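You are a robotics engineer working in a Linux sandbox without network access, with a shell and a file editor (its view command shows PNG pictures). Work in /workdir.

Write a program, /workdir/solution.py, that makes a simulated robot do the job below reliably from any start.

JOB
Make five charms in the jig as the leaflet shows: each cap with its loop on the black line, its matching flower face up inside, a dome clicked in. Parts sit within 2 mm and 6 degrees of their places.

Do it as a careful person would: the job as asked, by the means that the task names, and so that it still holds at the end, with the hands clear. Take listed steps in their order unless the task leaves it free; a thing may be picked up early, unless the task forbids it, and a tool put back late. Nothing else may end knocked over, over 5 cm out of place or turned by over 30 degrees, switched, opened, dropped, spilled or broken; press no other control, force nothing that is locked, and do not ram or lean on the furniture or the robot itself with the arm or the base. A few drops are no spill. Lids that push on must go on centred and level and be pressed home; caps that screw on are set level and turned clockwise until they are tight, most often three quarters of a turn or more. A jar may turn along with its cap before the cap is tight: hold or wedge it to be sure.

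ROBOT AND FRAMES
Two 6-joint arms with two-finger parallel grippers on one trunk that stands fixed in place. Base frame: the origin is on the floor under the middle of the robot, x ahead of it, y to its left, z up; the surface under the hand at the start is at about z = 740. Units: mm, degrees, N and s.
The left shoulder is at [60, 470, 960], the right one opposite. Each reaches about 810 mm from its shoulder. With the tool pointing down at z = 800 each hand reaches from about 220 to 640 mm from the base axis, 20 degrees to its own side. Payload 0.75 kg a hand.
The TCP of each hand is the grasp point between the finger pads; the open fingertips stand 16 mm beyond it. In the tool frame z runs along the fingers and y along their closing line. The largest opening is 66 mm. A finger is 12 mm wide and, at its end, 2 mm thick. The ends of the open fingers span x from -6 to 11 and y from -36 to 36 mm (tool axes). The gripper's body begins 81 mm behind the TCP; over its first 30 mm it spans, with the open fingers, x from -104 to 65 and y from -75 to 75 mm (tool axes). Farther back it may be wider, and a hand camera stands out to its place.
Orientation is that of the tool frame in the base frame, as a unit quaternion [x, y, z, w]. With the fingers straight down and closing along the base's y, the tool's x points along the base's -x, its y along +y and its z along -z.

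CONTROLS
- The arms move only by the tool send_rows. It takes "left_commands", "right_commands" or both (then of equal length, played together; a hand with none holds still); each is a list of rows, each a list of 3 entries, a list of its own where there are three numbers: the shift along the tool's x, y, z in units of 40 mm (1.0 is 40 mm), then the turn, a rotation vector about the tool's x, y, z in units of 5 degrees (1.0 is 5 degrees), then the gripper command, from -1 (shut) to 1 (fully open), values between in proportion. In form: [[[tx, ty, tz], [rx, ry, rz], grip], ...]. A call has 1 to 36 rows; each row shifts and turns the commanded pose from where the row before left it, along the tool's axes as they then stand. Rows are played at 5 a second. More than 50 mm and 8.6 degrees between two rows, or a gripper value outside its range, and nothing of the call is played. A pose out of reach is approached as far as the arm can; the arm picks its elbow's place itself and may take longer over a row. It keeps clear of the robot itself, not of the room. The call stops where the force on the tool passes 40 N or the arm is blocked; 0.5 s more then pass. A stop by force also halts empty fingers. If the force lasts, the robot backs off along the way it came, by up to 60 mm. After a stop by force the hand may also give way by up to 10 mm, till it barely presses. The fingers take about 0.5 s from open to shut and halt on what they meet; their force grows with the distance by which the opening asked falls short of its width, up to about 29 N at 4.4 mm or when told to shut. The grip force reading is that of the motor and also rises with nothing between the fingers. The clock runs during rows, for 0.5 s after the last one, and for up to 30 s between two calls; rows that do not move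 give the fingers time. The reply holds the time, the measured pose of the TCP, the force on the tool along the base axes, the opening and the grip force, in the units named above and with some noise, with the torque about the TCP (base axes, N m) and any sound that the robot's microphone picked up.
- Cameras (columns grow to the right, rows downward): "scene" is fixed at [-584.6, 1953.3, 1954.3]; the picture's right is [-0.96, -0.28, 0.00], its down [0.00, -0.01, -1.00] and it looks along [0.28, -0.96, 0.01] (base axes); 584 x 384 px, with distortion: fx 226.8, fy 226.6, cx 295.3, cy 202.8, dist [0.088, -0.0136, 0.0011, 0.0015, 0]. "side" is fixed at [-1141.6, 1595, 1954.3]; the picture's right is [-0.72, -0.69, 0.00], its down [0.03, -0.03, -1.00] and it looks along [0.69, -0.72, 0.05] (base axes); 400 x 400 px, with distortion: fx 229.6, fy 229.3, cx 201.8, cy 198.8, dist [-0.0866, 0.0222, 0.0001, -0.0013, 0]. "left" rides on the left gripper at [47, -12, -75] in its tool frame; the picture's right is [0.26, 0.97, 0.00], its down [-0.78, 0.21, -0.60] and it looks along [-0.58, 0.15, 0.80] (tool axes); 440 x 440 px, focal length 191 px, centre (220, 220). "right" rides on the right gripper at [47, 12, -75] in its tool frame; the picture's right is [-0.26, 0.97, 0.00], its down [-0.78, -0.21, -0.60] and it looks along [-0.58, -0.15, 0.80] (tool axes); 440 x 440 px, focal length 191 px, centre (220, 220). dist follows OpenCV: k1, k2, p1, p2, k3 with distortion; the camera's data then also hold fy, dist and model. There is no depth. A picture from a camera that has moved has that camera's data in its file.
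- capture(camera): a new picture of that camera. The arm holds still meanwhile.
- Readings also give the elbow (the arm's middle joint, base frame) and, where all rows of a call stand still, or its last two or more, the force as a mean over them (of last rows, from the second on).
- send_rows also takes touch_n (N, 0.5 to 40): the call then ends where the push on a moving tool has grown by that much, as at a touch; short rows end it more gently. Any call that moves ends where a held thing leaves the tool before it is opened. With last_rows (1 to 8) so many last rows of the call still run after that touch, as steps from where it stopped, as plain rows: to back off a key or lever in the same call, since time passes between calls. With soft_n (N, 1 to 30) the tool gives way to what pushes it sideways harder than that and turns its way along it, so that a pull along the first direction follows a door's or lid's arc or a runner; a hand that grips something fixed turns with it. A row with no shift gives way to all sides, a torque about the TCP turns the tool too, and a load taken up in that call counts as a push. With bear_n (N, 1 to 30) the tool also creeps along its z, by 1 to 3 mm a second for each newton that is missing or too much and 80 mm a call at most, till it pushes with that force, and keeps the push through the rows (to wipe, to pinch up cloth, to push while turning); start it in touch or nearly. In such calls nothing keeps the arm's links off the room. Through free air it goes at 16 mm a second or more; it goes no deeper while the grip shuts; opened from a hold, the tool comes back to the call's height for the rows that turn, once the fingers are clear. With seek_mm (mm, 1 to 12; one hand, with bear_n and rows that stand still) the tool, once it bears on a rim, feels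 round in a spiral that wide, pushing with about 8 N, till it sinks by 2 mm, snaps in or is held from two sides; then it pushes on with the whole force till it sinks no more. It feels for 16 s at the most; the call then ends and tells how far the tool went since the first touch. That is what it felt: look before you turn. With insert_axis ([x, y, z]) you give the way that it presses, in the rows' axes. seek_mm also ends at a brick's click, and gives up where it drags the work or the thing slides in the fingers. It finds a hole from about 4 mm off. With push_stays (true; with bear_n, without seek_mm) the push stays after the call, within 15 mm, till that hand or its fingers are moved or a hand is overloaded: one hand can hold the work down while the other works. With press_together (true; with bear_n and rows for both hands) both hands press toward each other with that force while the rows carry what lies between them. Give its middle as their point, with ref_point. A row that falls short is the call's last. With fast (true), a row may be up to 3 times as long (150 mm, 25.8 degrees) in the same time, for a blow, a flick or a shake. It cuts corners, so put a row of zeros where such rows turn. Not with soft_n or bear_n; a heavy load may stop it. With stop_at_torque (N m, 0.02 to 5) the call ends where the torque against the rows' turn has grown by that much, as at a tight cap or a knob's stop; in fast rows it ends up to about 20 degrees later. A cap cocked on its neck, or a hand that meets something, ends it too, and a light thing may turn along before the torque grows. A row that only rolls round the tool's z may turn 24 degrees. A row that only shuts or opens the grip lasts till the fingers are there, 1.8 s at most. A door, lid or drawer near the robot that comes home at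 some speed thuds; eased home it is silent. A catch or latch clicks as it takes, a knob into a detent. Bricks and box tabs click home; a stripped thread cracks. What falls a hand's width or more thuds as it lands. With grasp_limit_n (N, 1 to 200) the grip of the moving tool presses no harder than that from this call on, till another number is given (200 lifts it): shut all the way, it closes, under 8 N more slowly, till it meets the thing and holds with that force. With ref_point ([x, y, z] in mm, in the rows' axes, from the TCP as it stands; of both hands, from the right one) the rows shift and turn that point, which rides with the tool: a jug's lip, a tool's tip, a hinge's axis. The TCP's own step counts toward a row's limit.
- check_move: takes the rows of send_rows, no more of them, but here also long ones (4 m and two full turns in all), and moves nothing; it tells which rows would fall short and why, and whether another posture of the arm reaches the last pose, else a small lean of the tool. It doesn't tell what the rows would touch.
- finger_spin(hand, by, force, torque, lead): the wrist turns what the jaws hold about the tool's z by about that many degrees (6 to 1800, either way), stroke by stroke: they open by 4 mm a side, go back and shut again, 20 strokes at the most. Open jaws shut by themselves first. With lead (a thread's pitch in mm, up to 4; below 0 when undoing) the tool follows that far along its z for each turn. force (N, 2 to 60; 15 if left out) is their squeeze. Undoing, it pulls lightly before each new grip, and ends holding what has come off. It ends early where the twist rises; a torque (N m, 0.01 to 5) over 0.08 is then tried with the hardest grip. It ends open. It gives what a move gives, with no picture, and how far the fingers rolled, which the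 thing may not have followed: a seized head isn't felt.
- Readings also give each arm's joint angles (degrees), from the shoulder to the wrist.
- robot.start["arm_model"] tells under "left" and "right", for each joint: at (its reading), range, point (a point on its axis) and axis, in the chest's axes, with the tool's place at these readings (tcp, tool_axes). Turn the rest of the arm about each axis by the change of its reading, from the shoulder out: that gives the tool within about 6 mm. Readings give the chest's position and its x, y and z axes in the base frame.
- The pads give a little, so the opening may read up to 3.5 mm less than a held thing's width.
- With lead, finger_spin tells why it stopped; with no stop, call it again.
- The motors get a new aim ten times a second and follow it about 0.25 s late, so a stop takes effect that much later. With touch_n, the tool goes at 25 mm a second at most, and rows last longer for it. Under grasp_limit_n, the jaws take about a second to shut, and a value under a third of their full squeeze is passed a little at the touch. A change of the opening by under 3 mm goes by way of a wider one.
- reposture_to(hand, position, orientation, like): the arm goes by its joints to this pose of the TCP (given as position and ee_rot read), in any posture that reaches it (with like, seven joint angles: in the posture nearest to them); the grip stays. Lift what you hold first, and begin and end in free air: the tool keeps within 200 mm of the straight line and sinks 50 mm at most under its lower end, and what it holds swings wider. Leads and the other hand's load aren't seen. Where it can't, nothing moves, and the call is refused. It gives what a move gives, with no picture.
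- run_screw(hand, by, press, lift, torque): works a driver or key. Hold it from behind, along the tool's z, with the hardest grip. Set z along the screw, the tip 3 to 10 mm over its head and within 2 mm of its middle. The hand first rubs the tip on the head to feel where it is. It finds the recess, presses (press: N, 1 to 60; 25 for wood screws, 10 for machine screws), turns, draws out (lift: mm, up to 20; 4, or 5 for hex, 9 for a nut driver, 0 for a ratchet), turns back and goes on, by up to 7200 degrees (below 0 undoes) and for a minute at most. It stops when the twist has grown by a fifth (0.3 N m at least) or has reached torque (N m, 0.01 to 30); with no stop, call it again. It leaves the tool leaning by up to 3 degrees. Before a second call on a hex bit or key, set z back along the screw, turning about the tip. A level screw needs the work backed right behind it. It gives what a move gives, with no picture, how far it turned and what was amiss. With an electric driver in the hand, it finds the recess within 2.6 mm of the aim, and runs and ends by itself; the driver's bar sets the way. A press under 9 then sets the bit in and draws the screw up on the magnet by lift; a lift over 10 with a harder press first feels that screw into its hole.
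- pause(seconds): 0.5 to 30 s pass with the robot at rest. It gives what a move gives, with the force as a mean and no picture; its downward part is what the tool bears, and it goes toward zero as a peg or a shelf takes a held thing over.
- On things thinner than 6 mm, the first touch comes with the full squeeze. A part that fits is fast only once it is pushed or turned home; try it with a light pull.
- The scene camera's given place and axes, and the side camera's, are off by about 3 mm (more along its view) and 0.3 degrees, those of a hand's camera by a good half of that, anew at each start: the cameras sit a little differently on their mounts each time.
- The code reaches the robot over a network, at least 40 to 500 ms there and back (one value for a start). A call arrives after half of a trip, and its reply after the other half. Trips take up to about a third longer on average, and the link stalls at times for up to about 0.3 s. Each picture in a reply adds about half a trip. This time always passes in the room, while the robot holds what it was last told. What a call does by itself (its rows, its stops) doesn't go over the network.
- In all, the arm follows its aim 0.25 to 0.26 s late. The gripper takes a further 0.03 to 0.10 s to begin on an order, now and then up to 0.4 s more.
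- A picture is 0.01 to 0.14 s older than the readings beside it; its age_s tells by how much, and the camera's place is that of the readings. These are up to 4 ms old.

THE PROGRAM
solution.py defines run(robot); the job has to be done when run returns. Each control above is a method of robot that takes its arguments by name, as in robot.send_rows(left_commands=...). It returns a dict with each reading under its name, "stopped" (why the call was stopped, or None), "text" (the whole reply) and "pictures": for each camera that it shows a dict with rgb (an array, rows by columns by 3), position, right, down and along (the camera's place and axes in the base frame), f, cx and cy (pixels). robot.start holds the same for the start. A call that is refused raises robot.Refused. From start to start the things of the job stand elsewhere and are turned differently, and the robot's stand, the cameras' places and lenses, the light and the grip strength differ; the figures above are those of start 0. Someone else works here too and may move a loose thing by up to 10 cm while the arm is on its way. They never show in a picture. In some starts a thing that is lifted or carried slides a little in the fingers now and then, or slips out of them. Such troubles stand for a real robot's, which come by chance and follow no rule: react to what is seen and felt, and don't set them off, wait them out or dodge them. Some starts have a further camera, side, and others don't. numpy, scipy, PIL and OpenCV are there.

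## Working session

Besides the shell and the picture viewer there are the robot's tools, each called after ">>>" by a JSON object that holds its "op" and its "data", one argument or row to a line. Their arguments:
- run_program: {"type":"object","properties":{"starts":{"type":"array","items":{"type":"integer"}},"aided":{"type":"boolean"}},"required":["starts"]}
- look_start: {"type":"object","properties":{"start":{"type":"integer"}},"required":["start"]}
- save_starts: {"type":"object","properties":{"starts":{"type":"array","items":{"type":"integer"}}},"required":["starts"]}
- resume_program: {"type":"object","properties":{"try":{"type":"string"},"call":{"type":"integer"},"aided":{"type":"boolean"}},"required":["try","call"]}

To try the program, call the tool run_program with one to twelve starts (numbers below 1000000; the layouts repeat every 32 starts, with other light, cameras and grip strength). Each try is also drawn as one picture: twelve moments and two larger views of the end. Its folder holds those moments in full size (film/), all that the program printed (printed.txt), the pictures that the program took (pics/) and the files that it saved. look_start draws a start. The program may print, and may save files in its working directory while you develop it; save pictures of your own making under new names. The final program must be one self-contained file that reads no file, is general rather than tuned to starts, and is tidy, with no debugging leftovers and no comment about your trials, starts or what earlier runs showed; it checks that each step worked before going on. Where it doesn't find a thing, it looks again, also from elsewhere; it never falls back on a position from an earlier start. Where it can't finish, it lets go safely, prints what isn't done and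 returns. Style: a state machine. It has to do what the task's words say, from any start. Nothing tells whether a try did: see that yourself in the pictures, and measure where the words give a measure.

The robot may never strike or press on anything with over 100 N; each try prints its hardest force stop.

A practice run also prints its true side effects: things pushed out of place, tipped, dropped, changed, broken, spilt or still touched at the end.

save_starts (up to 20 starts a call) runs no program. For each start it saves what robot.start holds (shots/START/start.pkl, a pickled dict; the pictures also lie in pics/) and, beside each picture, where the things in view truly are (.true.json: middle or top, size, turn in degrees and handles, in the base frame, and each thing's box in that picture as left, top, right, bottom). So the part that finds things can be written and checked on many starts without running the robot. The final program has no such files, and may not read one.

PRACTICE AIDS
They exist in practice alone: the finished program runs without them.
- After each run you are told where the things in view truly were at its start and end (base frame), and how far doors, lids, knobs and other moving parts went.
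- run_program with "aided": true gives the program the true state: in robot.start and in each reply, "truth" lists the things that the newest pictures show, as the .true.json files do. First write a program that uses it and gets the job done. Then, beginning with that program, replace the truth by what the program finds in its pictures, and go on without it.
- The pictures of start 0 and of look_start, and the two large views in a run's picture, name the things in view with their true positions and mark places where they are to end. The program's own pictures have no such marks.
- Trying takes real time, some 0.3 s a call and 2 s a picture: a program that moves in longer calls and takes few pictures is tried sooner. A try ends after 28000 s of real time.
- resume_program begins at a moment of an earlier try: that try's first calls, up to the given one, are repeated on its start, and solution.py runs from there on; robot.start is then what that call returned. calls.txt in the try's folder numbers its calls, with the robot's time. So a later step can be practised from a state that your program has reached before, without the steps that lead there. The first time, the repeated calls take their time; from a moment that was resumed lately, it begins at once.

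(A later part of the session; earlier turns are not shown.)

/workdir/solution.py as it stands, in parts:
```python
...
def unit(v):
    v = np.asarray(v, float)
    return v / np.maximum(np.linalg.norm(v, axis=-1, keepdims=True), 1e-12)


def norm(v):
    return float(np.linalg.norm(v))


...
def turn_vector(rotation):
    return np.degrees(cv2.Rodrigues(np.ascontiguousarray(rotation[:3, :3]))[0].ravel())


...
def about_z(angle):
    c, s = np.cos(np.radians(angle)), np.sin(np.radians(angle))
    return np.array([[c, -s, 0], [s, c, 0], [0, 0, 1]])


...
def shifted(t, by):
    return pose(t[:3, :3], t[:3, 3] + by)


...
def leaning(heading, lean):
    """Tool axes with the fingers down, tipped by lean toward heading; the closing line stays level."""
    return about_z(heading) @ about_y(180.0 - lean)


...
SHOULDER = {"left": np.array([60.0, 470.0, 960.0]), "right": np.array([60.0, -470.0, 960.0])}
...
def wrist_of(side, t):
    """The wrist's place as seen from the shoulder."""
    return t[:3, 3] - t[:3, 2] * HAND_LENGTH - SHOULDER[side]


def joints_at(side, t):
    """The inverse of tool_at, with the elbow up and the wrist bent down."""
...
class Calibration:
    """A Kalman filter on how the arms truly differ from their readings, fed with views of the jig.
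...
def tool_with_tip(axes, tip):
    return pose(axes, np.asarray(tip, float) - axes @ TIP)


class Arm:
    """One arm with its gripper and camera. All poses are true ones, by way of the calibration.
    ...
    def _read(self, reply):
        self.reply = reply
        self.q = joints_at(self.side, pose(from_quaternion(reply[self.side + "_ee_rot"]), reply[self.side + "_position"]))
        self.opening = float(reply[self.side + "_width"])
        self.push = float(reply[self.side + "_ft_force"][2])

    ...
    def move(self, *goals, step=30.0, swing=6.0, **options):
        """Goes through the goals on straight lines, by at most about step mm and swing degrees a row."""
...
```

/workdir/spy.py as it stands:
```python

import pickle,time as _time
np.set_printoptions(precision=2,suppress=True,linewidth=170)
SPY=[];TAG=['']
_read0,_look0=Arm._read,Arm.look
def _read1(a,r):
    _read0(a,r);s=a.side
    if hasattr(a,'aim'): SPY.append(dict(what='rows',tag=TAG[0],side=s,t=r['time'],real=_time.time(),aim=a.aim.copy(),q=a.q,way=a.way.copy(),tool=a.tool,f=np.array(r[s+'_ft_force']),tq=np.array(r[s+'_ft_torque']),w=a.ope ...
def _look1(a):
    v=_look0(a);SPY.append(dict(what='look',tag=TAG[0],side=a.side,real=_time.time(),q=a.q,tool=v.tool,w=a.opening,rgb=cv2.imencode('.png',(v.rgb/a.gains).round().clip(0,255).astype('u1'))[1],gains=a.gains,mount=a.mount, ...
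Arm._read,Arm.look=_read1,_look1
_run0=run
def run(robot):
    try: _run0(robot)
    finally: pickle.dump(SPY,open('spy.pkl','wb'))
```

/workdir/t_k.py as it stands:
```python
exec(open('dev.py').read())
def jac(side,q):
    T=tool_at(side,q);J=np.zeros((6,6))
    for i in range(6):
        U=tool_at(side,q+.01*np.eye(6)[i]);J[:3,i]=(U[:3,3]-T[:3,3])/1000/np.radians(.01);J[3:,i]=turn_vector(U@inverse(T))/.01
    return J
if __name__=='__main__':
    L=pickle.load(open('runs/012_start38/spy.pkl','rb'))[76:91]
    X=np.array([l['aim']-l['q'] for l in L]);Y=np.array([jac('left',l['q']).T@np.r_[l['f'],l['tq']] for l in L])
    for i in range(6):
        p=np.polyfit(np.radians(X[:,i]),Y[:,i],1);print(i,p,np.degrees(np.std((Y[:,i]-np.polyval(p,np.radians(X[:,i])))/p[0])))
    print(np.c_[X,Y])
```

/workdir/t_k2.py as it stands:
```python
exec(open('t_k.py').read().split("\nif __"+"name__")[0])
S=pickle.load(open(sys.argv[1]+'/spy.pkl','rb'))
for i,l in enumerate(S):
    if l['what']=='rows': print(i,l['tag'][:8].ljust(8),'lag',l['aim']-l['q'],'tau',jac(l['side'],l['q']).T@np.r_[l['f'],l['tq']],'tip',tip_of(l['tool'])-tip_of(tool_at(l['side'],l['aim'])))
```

```bash
cd /workdir && cat > exp.py <<'E'

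def up(t,z): return shifted(t,(0,0,z))
def quat(R):
    v=turn_vector(R);h=np.radians(norm(v))/2;return np.r_[unit(v)*np.sin(h),np.cos(h)]
def run(robot):
    cal=Calibration();a=Arm(robot,'left',cal);s='left';m=1
    def raw(rows,**o): a._read(robot.send_rows(left_commands=rows,**o))
    Z=[0,0,0]
    print(robot.check_move(left_commands=[[Z,Z,1]])['text'])
    print(robot.check_move(left_commands=[[[-15,0,0],Z,1]])['text'])
    T=tool_with_tip(leaning(-30,0),(300,330,900));a.aim=joints_at(s,T);TAG[0]='repost'
    r=robot.reposture_to(hand=s,position=T[:3,3].tolist(),orientation=quat(T[:3,:3]).tolist());a._read(r);print(r['text'])
    for reach in (586,560,520):
        h=-m*35;lean=24
        for d in np.arange(400,800,.5):
            T=tool_with_tip(leaning(h,lean),np.r_[SHOULDER[s][:2]+d*about_z(h)[:2,0],840])
            if norm(wrist_of(s,T))>reach: break
        TAG[0]='go';a.grip=33;a.move(up(T,25),step=30);a.move(T,step=8)
    TAG[0]='shake'
    for k in range(4): raw([[Z,Z,.3],[Z,Z,0]])
    for amp in (.08,.2,.45,1.):
        TAG[0]=f'y {amp}'
        for k in range(5): raw([[[0,amp/40,0],Z,0],[[0,-amp/40,0],Z,0]])
    for amp in (.04,.1,.25):
        TAG[0]=f'rz {amp}'
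        for k in range(5): raw([[Z,[0,0,amp/5],0],[Z,[0,0,-amp/5],0]])
    for name,o in (('touch',dict(touch_n=40)),('fast',dict(fast=True)),('limit',dict(grasp_limit_n=10))):
        TAG[0]=name
        for k in range(5): raw([[[0,1/40,0],Z,.3],[[0,-1/40,0],Z,0]],**o)
    TAG[0]='other'
    for k in range(4): a._read(robot.send_rows(right_commands=[[[0,.1*(-1)**k,0],Z,1]]))
E
cat src/[a-e]_*.py exp.py spy.py > solution.py
```

```text
(no output)
```

>>> {"op": "run_program", "data": {
  "starts": [38]
}}

```text
start 38: the program ran to its end; ended at 76 s after 67 calls; force stops 0; side effects: none; picture: runs/014_start38/film.png
truly, at the start (base frame, mm): charm jig middle [399.0, 1.0, 759.0], turned 178.0 degrees; red charm cap middle [538.0, 182.0, 760.0], turned -55.0 degrees; red flower disc middle [580.0, -85.0, 758.0], turned 90.0 degrees; yellow charm cap middle [468.0, 164.0, 760.0], turned -110.0 degrees; yellow flower disc middle [580.0, 95.0, 758.0], turned 160.0 degrees; blue charm cap middle [537.0, 248.0, 760.0], turned -140.0 degrees; blue flower disc middle [580.0, -145.0, 758.0], turned -130.0 degrees; green charm cap middle [468.0, 290.0, 760.0], turned -75.0 degrees; green flower disc middle [580.0, -25.0, 758.0], turned -60.0 degrees; purple charm cap middle [467.0, 230.0, 760.0], turned -30.0 degrees; purple flower disc middle [580.0, 35.0, 758.0], turned 10.0 degrees; glass dome middle [465.0, -215.0, 761.0], turned 90.0 degrees; charms project board middle [540.0, -25.0, 748.0], turned -90.0 degrees; teal t-shirt middle [560.0, -528.0, 776.0], its own corners (two of the hem, then the upper outer ends) [[555.0, -449.0, 745.0], [563.0, -521.0, 745.0], [461.0, -577.0, 745.0], [636.0, -473.0, 745.0]], the middle of its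 top edge [536.0, -612.0, 749.0], 20% lying open; shirt basket middle [550.0, -524.0, 765.0], turned -180.0 degrees
truly, at the end (base frame, mm): charm jig middle [399.0, 1.0, 759.0], turned 178.0 degrees; red charm cap middle [538.0, 182.0, 760.0], turned -55.0 degrees; red flower disc middle [580.0, -85.0, 758.0], turned 90.0 degrees; yellow charm cap middle [468.0, 164.0, 760.0], turned -110.0 degrees; yellow flower disc middle [580.0, 95.0, 758.0], turned 160.0 degrees; blue charm cap middle [537.0, 248.0, 760.0], turned -140.0 degrees; blue flower disc middle [580.0, -145.0, 758.0], turned -130.0 degrees; green charm cap middle [468.0, 290.0, 760.0], turned -75.0 degrees; green flower disc middle [580.0, -25.0, 758.0], turned -60.0 degrees; purple charm cap middle [467.0, 230.0, 760.0], turned -30.0 degrees; purple flower disc middle [580.0, 35.0, 758.0], turned 10.0 degrees; glass dome middle [465.0, -277.0, 761.0], turned 90.0 degrees; charms project board middle [540.0, -25.0, 748.0], turned -90.0 degrees; charm leaflet middle [809.0, -44.0, 873.0], turned -85.0 degrees; teal t-shirt middle [560.0, -528.0, 776.0], its own corners (two of the hem, then the upper outer ends) [[555.0, -449.0, 745.0], [563.0, -521.0, 745.0], [461.0, -577.0, 745.0], [636.0, -473.0, 745.0]], the middle of its top edge [536.0, -612.0, 749.0], 20% lying open; shirt basket middle [550.0, -524.0, 765.0], turned -180.0 degrees
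every row is in reach
left hand would fall short: row 1 (row 1: the arm is stretched; short by 458.0 mm and 0.0 degrees; no clear posture reaches the last pose from here)
time: 1.9
left_position: [300.8, 327.3, 910.2]
left_ee_rot: [0.258, 0.966, 0.002, -0.008]
left_ft_force: [4.1, -4.6, -0.6]
left_ft_torque: [-0.02, 0.06, 0.13]
left_width: 65.9
left_grasp_force: 0.1
left_joint angles: [30.6, -6.2, 0.0, 127.3, 0.0, 60.0, 0.7]
left_elbow: [82.9, 456.1, 1264.9]
right_position: [350.6, -227.5, 1016.1]
right_ee_rot: [-0.002, 1.0, -0.007, -0.007]
right_ft_force: [-0.8, -1.4, -0.6]
right_ft_torque: [0.12, -0.05, 0.07]
right_width: 65.9
right_grasp_force: 0.1
right_joint angles: [39.9, 4.9, 0.0, 92.4, -0.1, 83.9, 39.6]
right_elbow: [125.2, -415.9, 1254.0]
chest position: [0.1, -0.1, 960.0]
chest axes: [[1.0, 0.0, 0.0], [0.0, 1.0, 0.0], [0.0, 0.0, 1.0]]
head pan, tilt: [2.2, 47.2]
```

```bash
cd /workdir && head -12 runs/014_start38/printed.txt | cut -c1-600; python3 t_k2.py runs/014_start38
```

```text
every row is in reach
left hand would fall short: row 1 (row 1: the arm is stretched; short by 458.0 mm and 0.0 degrees; no clear posture reaches the last pose from here)
time: 1.9
left_position: [300.8, 327.3, 910.2]
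left_ee_rot: [0.258, 0.966, 0.002, -0.008]
left_ft_force: [4.1, -4.6, -0.6]
left_ft_torque: [-0.02, 0.06, 0.13]
left_width: 65.9
left_grasp_force: 0.1
left_joint angles: [30.6, -6.2, 0.0, 127.3, 0.0, 60.0, 0.7]
left_elbow: [82.9, 456.1, 1264.9]
right_position: [350.6, -227.5, 1016.1]
0 repost   lag [-0.38 -0.83 -0.29 -0.03  0.18 -0.46] tau [ 0.39 -0.08 -1.89  0.43 -1.13  0.13] tip [-2.81 -0.63 -5.33]
1 go       lag [ 0.16 -1.38  0.54  0.03 -0.85 -0.26] tau [-0.68  1.55  3.66 -0.17  3.33  0.08] tip [ -1.61   3.57 -13.56]
2 go       lag [-0.35 -2.23  1.49 -0.13 -1.46 -0.16] tau [ 0.93 -1.37 -2.43  0.39 -1.91  0.14] tip [ -5.53  -1.65 -18.1 ]
3 go       lag [-0.31 -2.43 -0.14 -0.1  -0.05  0.37] tau [ 0.35 -0.63 -3.39  0.04 -2.68 -0.05] tip [ -6.26  -0.21 -28.09]
4 go       lag [-0.21 -0.34 -0.72 -0.03 -0.16  0.32] tau [ 0.38 -1.02  0.    0.01  0.44 -0.07] tip [-5.3   0.76 -8.61]
5 go       lag [ 0.37 -1.85 -0.41 -0.06 -0.25  0.27] tau [-0.6   0.37 -2.77 -0.21 -2.11 -0.05] tip [ -2.75   6.41 -22.24]
6 go       lag [ 0.32 -0.64  0.19 -0.04 -0.55  0.05] tau [-0.37 -1.51 -0.94 -0.01 -0.15  0.08] tip [ 0.02  3.91 -6.26]
7 shake    lag [ 0.27 -0.69 -0.11 -0.12 -0.41  0.04] tau [-0.08 -0.27  0.29  0.01  0.24  0.06] tip [-1.44  4.13 -8.47]
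8 shake    lag [ 0.17 -0.69 -0.17  0.46 -0.35 -0.4 ] tau [-0.43 -1.02 -0.25 -0.2   0.12 -0.12] tip [-1.28  4.51 -8.77]
9 shake    lag [ 0.23 -0.69 -0.32 -0.03  0.02  0.09] tau [ 0.11 -1.15 -1.05  0.12 -0.39  0.05] tip [-1.28  3.71 -9.16]
10 shake    lag [ 0.18 -0.72 -0.32 -0.09 -0.06  0.2 ] tau [-0.06 -1.53 -0.84 -0.02 -0.21 -0.02] tip [-1.91  3.42 -9.57]
11 y 0.08   lag [ 0.2  -0.75 -0.26  0.01 -0.23  0.16] tau [-0.15 -0.01  0.98 -0.06  0.66 -0.07] tip [-1.93  3.96 -9.77]
12 y 0.08   lag [ 0.19 -0.75 -0.3   0.01 -0.19  0.15] tau [-0.09 -1.06 -0.38 -0.02  0.04 -0.04] tip [-2.03  3.96 -9.97]
13 y 0.08   lag [ 0.18 -0.76 -0.31  0.02 -0.17  0.13] tau [-0.04 -0.37  0.15 -0.06  0.24 -0.07] tip [ -2.13   3.86 -10.07]
14 y 0.08   lag [ 0.19 -0.76 -0.34  0.02 -0.14  0.14] tau [-0.35 -0.12  0.02 -0.08  0.06 -0.05] tip [ -2.13   3.96 -10.27]
15 y 0.08   lag [ 0.18 -0.76 -0.37  0.02 -0.11  0.13] tau [-0.45 -1.01 -0.44 -0.16  0.01 -0.08] tip [ -2.23   3.96 -10.37]
16 y 0.2    lag [ 0.18 -0.76 -0.41  0.02 -0.07  0.12] tau [-0.15 -0.68 -0.24 -0.11  0.04 -0.09] tip [ -2.33   3.96 -10.57]
17 y 0.2    lag [ 0.18 -0.77 -0.42  0.02 -0.06  0.12] tau [-0.41  0.05  0.95 -0.15  0.68 -0.08] tip [ -2.33   3.96 -10.67]
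18 y 0.2    lag [ 0.16 -0.81 -0.35  0.03 -0.08  0.11] tau [-0.08 -1.16 -1.32 -0.1  -0.54 -0.09] tip [ -2.23   3.76 -10.77]
19 y 0.2    lag [ 0.14 -0.78 -0.45  0.04 -0.01  0.08] tau [-0.18 -1.41 -1.24 -0.09 -0.41 -0.08] tip [ -2.53   3.76 -10.97]
20 y 0.2    lag [ 0.15 -0.77 -0.51  0.04  0.04  0.08] tau [-0.03 -1.64 -1.27 -0.04 -0.36 -0.06] tip [ -2.63   3.86 -11.17]
21 y 0.45   lag [ 0.13 -0.77 -0.59  0.05  0.11  0.06] tau [-0.26 -1.44 -1.68 -0.12 -0.72 -0.05] tip [ -2.83   3.86 -11.47]
22 y 0.45   lag [ 0.11 -0.83 -0.45  0.02 -0.09  0.03] tau [-0.91 -0.43  0.59 -0.24  0.54 -0.05] tip [ -3.06   3.67 -11.58]
23 y 0.45   lag [ 0.11 -0.84 -0.45  0.02 -0.08  0.03] tau [-0.51 -1.31 -1.26 -0.19 -0.44 -0.07] tip [ -3.06   3.67 -11.68]
24 y 0.45   lag [ 0.11 -0.81 -0.54  0.02 -0.01  0.02] tau [-0.14 -0.04  0.66 -0.03  0.42 -0.03] tip [ -3.26   3.77 -11.88]
25 y 0.45   lag [ 0.1  -0.8  -0.57  0.02  0.    0.01] tau [-0.17 -0.07  0.51 -0.08  0.35 -0.04] tip [ -3.36   3.77 -11.88]
26 y 1.0    lag [ 0.13 -0.86 -0.44 -0.07 -0.18  0.2 ] tau [ 0.07 -0.71 -0.27  0.01  0.09 -0.02] tip [ -3.39   3.79 -11.98]
27 y 1.0    lag [ 0.12 -0.86 -0.47 -0.07 -0.15  0.19] tau [-0.11 -0.64 -0.17 -0.08  0.04 -0.07] tip [ -3.49   3.79 -12.08]
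28 y 1.0    lag [ 0.12 -0.86 -0.48 -0.07 -0.14  0.19] tau [-0.35 -0.61 -0.45 -0.12 -0.17 -0.07] tip [ -3.49   3.79 -12.18]
29 y 1.0    lag [ 0.11 -0.86 -0.51 -0.06 -0.11  0.18] tau [ 0.35 -1.01 -0.52  0.02 -0.07 -0.08] tip [ -3.59   3.79 -12.28]
30 y 1.0    lag [ 0.11 -0.87 -0.52 -0.06 -0.1   0.18] tau [-0.13 -0.71 -0.19 -0.04  0.08 -0.04] tip [ -3.59   3.79 -12.38]
31 rz 0.04  lag [ 0.11 -0.89 -0.47 -0.06 -0.12  0.18] tau [-0.34 -1.36 -1.75 -0.11 -0.77 -0.03] tip [ -3.49   3.69 -12.38]
32 rz 0.04  lag [ 0.1  -0.89 -0.51 -0.06 -0.08  0.17] tau [-0.08 -0.15 -0.02 -0.03  0.03 -0.06] tip [ -3.59   3.69 -12.58]
33 rz 0.04  lag [ 0.1  -0.89 -0.51 -0.06 -0.08  0.17] tau [-0.2  -0.12  1.08 -0.08  0.82 -0.04] tip [ -3.59   3.69 -12.58]
34 rz 0.04  lag [ 0.1  -0.89 -0.54 -0.05 -0.06  0.16] tau [-0.12  0.29  1.52 -0.07  0.95 -0.05] tip [ -3.69   3.69 -12.68]
35 rz 0.04  lag [ 0.05 -0.96 -0.38  0.08 -0.28  0.04] tau [-0.43  0.06  0.99 -0.15  0.65 -0.07] tip [ -3.81   3.62 -12.79]
36 rz 0.1   lag [ 0.05 -0.96 -0.38  0.08 -0.28  0.04] tau [ 0.12  0.19  0.96 -0.01  0.6  -0.03] tip [ -3.81   3.62 -12.79]
37 rz 0.1   lag [ 0.05 -0.97 -0.39  0.08 -0.27  0.04] tau [ 0.18  0.08  0.7   0.04  0.43 -0.04] tip [ -3.81   3.62 -12.89]
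38 rz 0.1   lag [ 0.04 -0.98 -0.36  0.08 -0.28  0.03] tau [ 0.03 -0.08  0.58 -0.04  0.41 -0.05] tip [ -3.81   3.52 -12.89]
39 rz 0.1   lag [ 0.04 -0.98 -0.36  0.08 -0.28  0.03] tau [ 0.14 -0.22  0.61  0.03  0.46 -0.01] tip [ -3.81   3.52 -12.89]
40 rz 0.1   lag [ 0.04 -0.98 -0.36  0.08 -0.28  0.03] tau [ 0.5  -0.    0.92  0.09  0.63 -0.02] tip [ -3.81   3.52 -12.89]
41 rz 0.25  lag [ 0.03 -1.   -0.35  0.09 -0.27  0.02] tau [-0.04  0.53  1.12 -0.01  0.61 -0.01] tip [ -3.81   3.42 -12.99]
42 rz 0.25  lag [ 0.03 -1.   -0.35  0.09 -0.27  0.02] tau [ 0.06 -0.33  0.37 -0.04  0.35 -0.06] tip [ -3.81   3.42 -12.99]
43 rz 0.25  lag [ 0.07 -0.97 -0.44 -0.04 -0.07  0.12] tau [-0.65 -0.72 -1.58 -0.17 -0.9  -0.03] tip [ -3.59   3.29 -12.98]
44 rz 0.25  lag [ 0.06 -0.97 -0.48 -0.03 -0.04  0.11] tau [ 0.2   0.46  0.27  0.05  0.05 -0.02] tip [ -3.69   3.29 -13.08]
45 rz 0.25  lag [ 0.05 -0.96 -0.51 -0.03 -0.01  0.11] tau [-0.49 -0.56 -0.33 -0.15 -0.09 -0.06] tip [ -3.79   3.29 -13.18]
46 touch    lag [ 0.05 -0.97 -0.47 -0.11 -0.36 -0.11] tau [ 0.34 -0.02  1.44  0.07  1.02 -0.01] tip [ -4.79   3.71 -13.6 ]
47 touch    lag [ 0.02 -0.97 -0.49  0.07  0.1  -0.09] tau [-0.23 -0.48 -1.02 -0.05 -0.59 -0.03] tip [ -3.46   2.97 -13.08]
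48 touch    lag [ 0.01 -0.98 -0.51 -0.1   0.05 -0.12] tau [ 0.64 -0.22 -0.44  0.17 -0.3   0.03] tip [ -4.     2.65 -13.28]
49 touch    lag [ 0.05 -1.02 -0.45  0.11 -0.15 -0.09] tau [ 0.15  0.01  0.6   0.01  0.39 -0.01] tip [ -3.81   3.72 -13.59]
50 touch    lag [ 0.02 -1.02 -0.44  0.33 -0.08 -0.26] tau [ 0.21 -0.38 -1.14 -0.02 -0.65 -0.07] tip [ -3.47   3.74 -13.49]
51 fast     lag [-0.01 -0.97 -0.52  0.21 -0.4  -0.24] tau [-0.12  0.35  1.1  -0.04  0.66 -0.02] tip [ -4.97   4.07 -13.9 ]
52 fast     lag [ 0.01 -0.99 -0.48  0.19 -0.42 -0.21] tau [-0.31  0.68  1.3  -0.03  0.73  0.02] tip [ -4.77   4.17 -13.9 ]
53 fast     lag [ 0.03 -1.05 -0.43  0.35 -0.33 -0.14] tau [-0.48 -0.2  -0.36 -0.11 -0.13 -0.02] tip [ -4.02   4.39 -14.  ]
54 fast     lag [-0.01 -1.01 -0.58  0.21 -0.3  -0.25] tau [0.14 0.41 1.25 0.05 0.7  0.03] tip [ -5.07   4.07 -14.5 ]
55 fast     lag [ 0.02 -1.01 -0.57  0.2  -0.19 -0.07] tau [-0.34 -0.11  0.14 -0.08  0.15 -0.03] tip [ -4.53   4.06 -14.29]
56 limit    lag [ 0.   -1.02 -0.55  0.05 -0.29 -0.14] tau [ 0.01 -0.14  1.21 -0.05  0.85 -0.01] tip [ -5.08   3.74 -14.4 ]
57 limit    lag [ 0.01 -1.02 -0.7   0.18  0.21 -0.17] tau [0.03 0.07 0.16 0.01 0.06 0.  ] tip [ -4.08   3.61 -14.68]
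58 limit    lag [ 0.   -1.06 -0.61  0.21 -0.11 -0.09] tau [-0.18  0.5   1.16 -0.03  0.64  0.01] tip [ -4.63   3.96 -14.89]
59 limit    lag [-0.03 -1.11 -0.43  0.1  -0.3  -0.31] tau [0.31 0.95 1.68 0.05 0.95 0.01] tip [ -4.88   3.34 -14.7 ]
60 limit    lag [ 0.02 -1.03 -0.63  0.05 -0.08  0.02] tau [ 0.12  0.61  1.44 -0.01  0.82 -0.02] tip [ -4.74   3.73 -14.69]
61 other    lag [ 0.   -1.06 -0.55 -0.   -0.35 -0.11] tau [ 0.18  0.83  2.08 -0.01  1.18 -0.01] tip [ -5.41   3.85 -14.9 ]
62 other    lag [ 0.01 -1.07 -0.52 -0.01 -0.37 -0.1 ] tau [ 0.02  1.28  2.25 -0.04  1.19 -0.04] tip [ -5.31   3.85 -14.9 ]
63 other    lag [ 0.   -1.07 -0.5  -0.   -0.39 -0.11] tau [ 0.24  0.39  1.64 -0.01  1.   -0.04] tip [ -5.31   3.75 -14.8 ]
64 other    lag [ 0.01 -1.09 -0.47 -0.01 -0.4  -0.1 ] tau [ 0.15  0.6   1.68 -0.01  0.98 -0.03] tip [ -5.21   3.75 -14.8 ]
```

```bash
cd /workdir && ls && wc -l src/* && cat src/a_geom.py
```

```text
base.py
cal1.pkl
dev.py
dump.py
exp.py
layouts.pkl
mont.py
mount.pkl
pics
runs
shots
solution.py
spy.py
src
start0
t1.py
t_fing.py
t_jig.py
t_k.py
t_k2.py
t_kin.py
t_log.py
t_p0.py
t_p1.py
t_p2.py
t_p3.py
t_p4.py
t_p5.py
t_p6.py
t_p7.py
t_p8.py
t_plan.py
t_q.py
t_s.py
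v
vis0.py
  220 src/a_geom.py
  281 src/b_view.py
   89 src/c_parts.py
  154 src/d_arm.py
   45 src/d_plan.py
  789 total
"""Makes five bottle-cap charms in the jig, in the order of the leaflet.

The arms are soft and read their own pose only roughly, so every pick and placement is steered by the
hand cameras: models of the fingers, the jig and the parts are fitted to edges in the pictures.
Units: mm, degrees, N. A pose is a 4 x 4 matrix in the base frame.
"""
import itertools
from dataclasses import dataclass, field

import cv2
import numpy as np

SIDES = ("left", "right")
COLOURS = ("red", "yellow", "blue", "green", "purple")  # pockets 1 to 5


# ---------------------------------------------------------------------------- geometry

def unit(v):
    v = np.asarray(v, float)
    return v / np.maximum(np.linalg.norm(v, axis=-1, keepdims=True), 1e-12)


def norm(v):
    return float(np.linalg.norm(v))


def wrap(angle):
    return (angle + 180.0) % 360.0 - 180.0


def bearing(v):
    return float(np.degrees(np.arctan2(v[1], v[0])))


def angle_between(a, b):
    return float(np.degrees(np.arccos(np.clip(unit(a) @ unit(b), -1, 1))))


def turn(vector):
    """The rotation matrix of a rotation vector."""
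    return cv2.Rodrigues(np.radians(np.asarray(vector, float)))[0]


def turn_vector(rotation):
    return np.degrees(cv2.Rodrigues(np.ascontiguousarray(rotation[:3, :3]))[0].ravel())


def about_y(angle):
    c, s = np.cos(np.radians(angle)), np.sin(np.radians(angle))
    return np.array([[c, 0, s], [0, 1, 0], [-s, 0, c]])


def about_z(angle):
    c, s = np.cos(np.radians(angle)), np.sin(np.radians(angle))
    return np.array([[c, -s, 0], [s, c, 0], [0, 0, 1]])


def from_quaternion(q):
    q = unit(q)
    return turn(unit(q[:3]) * np.degrees(2 * np.arctan2(norm(q[:3]), q[3])))


def pose(rotation=None, position=(0, 0, 0)):
    result = np.eye(4)
    if rotation is not None:
        result[:3, :3] = rotation
    result[:3, 3] = position
    return result


def inverse(t):
    return pose(t[:3, :3].T, -t[:3, :3].T @ t[:3, 3])


def carry(t, points):
    """Points given in the frame t, in the frame that t is given in."""
    return np.asarray(points, float) @ t[:3, :3].T + t[:3, 3]


def shifted(t, by):
    return pose(t[:3, :3], t[:3, 3] + by)


def varied(t, change):
    """t shifted by change[:3] and turned by change[3:], both in its own axes."""
    return t @ pose(turn(change[3:]), change[:3])


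def difference(a, b):
    """The change that varies a into b."""
    d = inverse(a) @ b
    return np.r_[d[:3, 3], turn_vector(d)]


def tilt_of(t):
    return angle_between(t[:3, 2], (0, 0, 1))


def flat_distance(a, b):
    return float(np.hypot(a[0] - b[0], a[1] - b[1]))


def leaning(heading, lean):
    """Tool axes with the fingers down, tipped by lean toward heading; the closing line stays level."""
    return about_z(heading) @ about_y(180.0 - lean)


def heading_of(t):
    return wrap(bearing(t[:3, 1]) - 90.0)


# ---------------------------------------------------------------------------- the robot's build

SHOULDER = {"left": np.array([60.0, 470.0, 960.0]), "right": np.array([60.0, -470.0, 960.0])}
MIRROR = {"left": -1.0, "right": 1.0}
UPPER_ARM, FOREARM, HAND_LENGTH = np.array([59.6, 0.0, 300.0]), 300.0, 199.75
WRIST_REACH = 594.0
TIP = np.array([3.9, 0.0, 15.6])  # middle between the fingertips' end edges, tool frame
TIP_HALF_WIDTH = 5.1
FULL_OPENING = 66.0
CAMERA_MOUNT = {
    "left": pose(about_z(165.18) @ about_y(36.61) @ about_z(-90.03), (47.35, -12.45, -75.7)),
    "right": pose(about_z(-165.13) @ about_y(36.64) @ about_z(-90.01), (47.3, 12.55, -76.0)),
}


def tool_at(side, q):
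    """The tool's pose at the six joint angles q, by the nominal build."""
    m = MIRROR[side]
    upper = about_z(m * q[0]) @ about_y(q[1])
    fore = upper @ about_y(q[2])
    hand = fore @ about_z(m * q[3]) @ about_y(q[4]) @ about_z(m * q[5])
    return pose(hand, SHOULDER[side] + upper @ UPPER_ARM + fore[:, 2] * FOREARM + hand[:, 2] * HAND_LENGTH)


def wrist_of(side, t):
    """The wrist's place as seen from the shoulder."""
    return t[:3, 3] - t[:3, 2] * HAND_LENGTH - SHOULDER[side]


def joints_at(side, t):
    """The inverse of tool_at, with the elbow up and the wrist bent down."""
    m, wrist, upper = MIRROR[side], wrist_of(side, t), norm(UPPER_ARM)
    crook = np.degrees(np.arctan2(UPPER_ARM[0], UPPER_ARM[2]))
    bend = np.arccos(np.clip((wrist @ wrist - upper ** 2 - FOREARM ** 2) / (2 * upper * FOREARM), -1, 1))
    slope = np.arctan2(np.hypot(*wrist[:2]), wrist[2]) - np.arctan2(FOREARM * np.sin(bend), upper + FOREARM * np.cos(bend))
    swing, shoulder, elbow = bearing(wrist), np.degrees(slope) - crook, np.degrees(bend) + crook
    w = (about_z(swing) @ about_y(shoulder + elbow)).T @ t[:3, :3]
    roll, pitch, spin = np.degrees([np.arctan2(w[1, 2], w[0, 2]), np.arccos(np.clip(w[2, 2], -1, 1)),
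                                    np.arctan2(w[2, 1], -w[2, 0])])
    return np.array([m * swing, shoulder, elbow, m * roll, pitch, m * spin])


class Calibration:
    """A Kalman filter on how the arms truly differ from their readings, fed with views of the jig.

    Each arm has six joint offsets, two sags, a shift of its base and a shift and turn of its hand;
    the last six states are the jig's pose.
    """
    SPREAD = np.r_[1.5, 1.5, 1.5, 4.0, 2.0, 3.0, 0.6, 0.6, [1.0] * 3, [0.6] * 3, [0.3] * 3]
    NOISE = np.r_[[0.5] * 3, [0.2] * 3]
    JIG_SPREAD = np.r_[[50.0] * 3, [15.0] * 3]

    def __init__(self):
        n = len(self.SPREAD)
        self.block = {"left": slice(0, n), "right": slice(n, 2 * n)}
        self.state = np.zeros(2 * n + 6)
        self.covariance = np.diag(np.r_[self.SPREAD, self.SPREAD, self.JIG_SPREAD] ** 2)
        self.jig = None

    @staticmethod
    def _slack(errors, q):
        fore, upper = np.sin(np.radians([q[1] + q[2], q[1] + 11.0]))
        return errors[:6] + [0, errors[6] * (upper + fore - 1.6), errors[7] * (fore - 0.9), 0, 0, 0]

    def tool(self, side, q, state=None):
        """Where the tool truly is when the joints read q."""
        e = (self.state if state is None else state)[self.block[side]]
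        return varied(shifted(tool_at(side, q + self._slack(e, q)), e[8:11]), e[11:17])

    def joints(self, side, t):
        """What the joints read when the tool truly is at t."""
        e = self.state[self.block[side]]
        q = joints_at(side, shifted(t @ inverse(varied(np.eye(4), e[11:17])), -e[8:11]))
        return q - self._slack(e, q - e[:6])

    def forget_jig(self, rough):
        """Starts the jig's pose afresh, because it was first found or has been moved."""
        self.jig = rough
        self.covariance[-6:] = 0
        self.covariance[:, -6:] = 0
        self.covariance[-6:, -6:] = np.diag(self.JIG_SPREAD ** 2)

    def _expectation(self, side, q, seen, state):
        def misfit(s):
            return difference(seen, inverse(self.tool(side, q, s)) @ varied(self.jig, s[-6:]))
        value, slope = misfit(state), np.zeros((6, len(state)))
        for i in itertools.chain(range(len(state))[self.block[side]], range(len(state))[-6:]):
            slope[:, i] = (misfit(state + 0.01 * np.eye(len(state))[i]) - value) / 0.01
        return value, slope

    def learn(self, side, q, seen, covariance):
        """Takes in the jig's pose as seen in the tool frame."""
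        lever = np.eye(6)
        lever[:3, 3:] = np.cross(np.eye(3), inverse(seen)[:3, 3]).T * -np.pi / 180
        noise = covariance + lever @ np.diag(self.NOISE ** 2) @ lever.T
        state = self.state
        for attempt in range(3):
            value, slope = self._expectation(side, q, seen, state)
            spread = slope @ self.covariance @ slope.T + noise
            if attempt == 0 and value @ np.linalg.solve(spread, value) > 60:
                self.forget_jig(self.tool(side, q) @ seen)
                continue
            gain = self.covariance @ slope.T @ np.linalg.inv(spread)
            state = self.state - gain @ (value + slope @ (self.state - state))
        self.covariance = self.covariance - gain @ spread @ gain.T
        self.jig = varied(self.jig, state[-6:])
        self.state = np.r_[state[:-6], np.zeros(6)]
```

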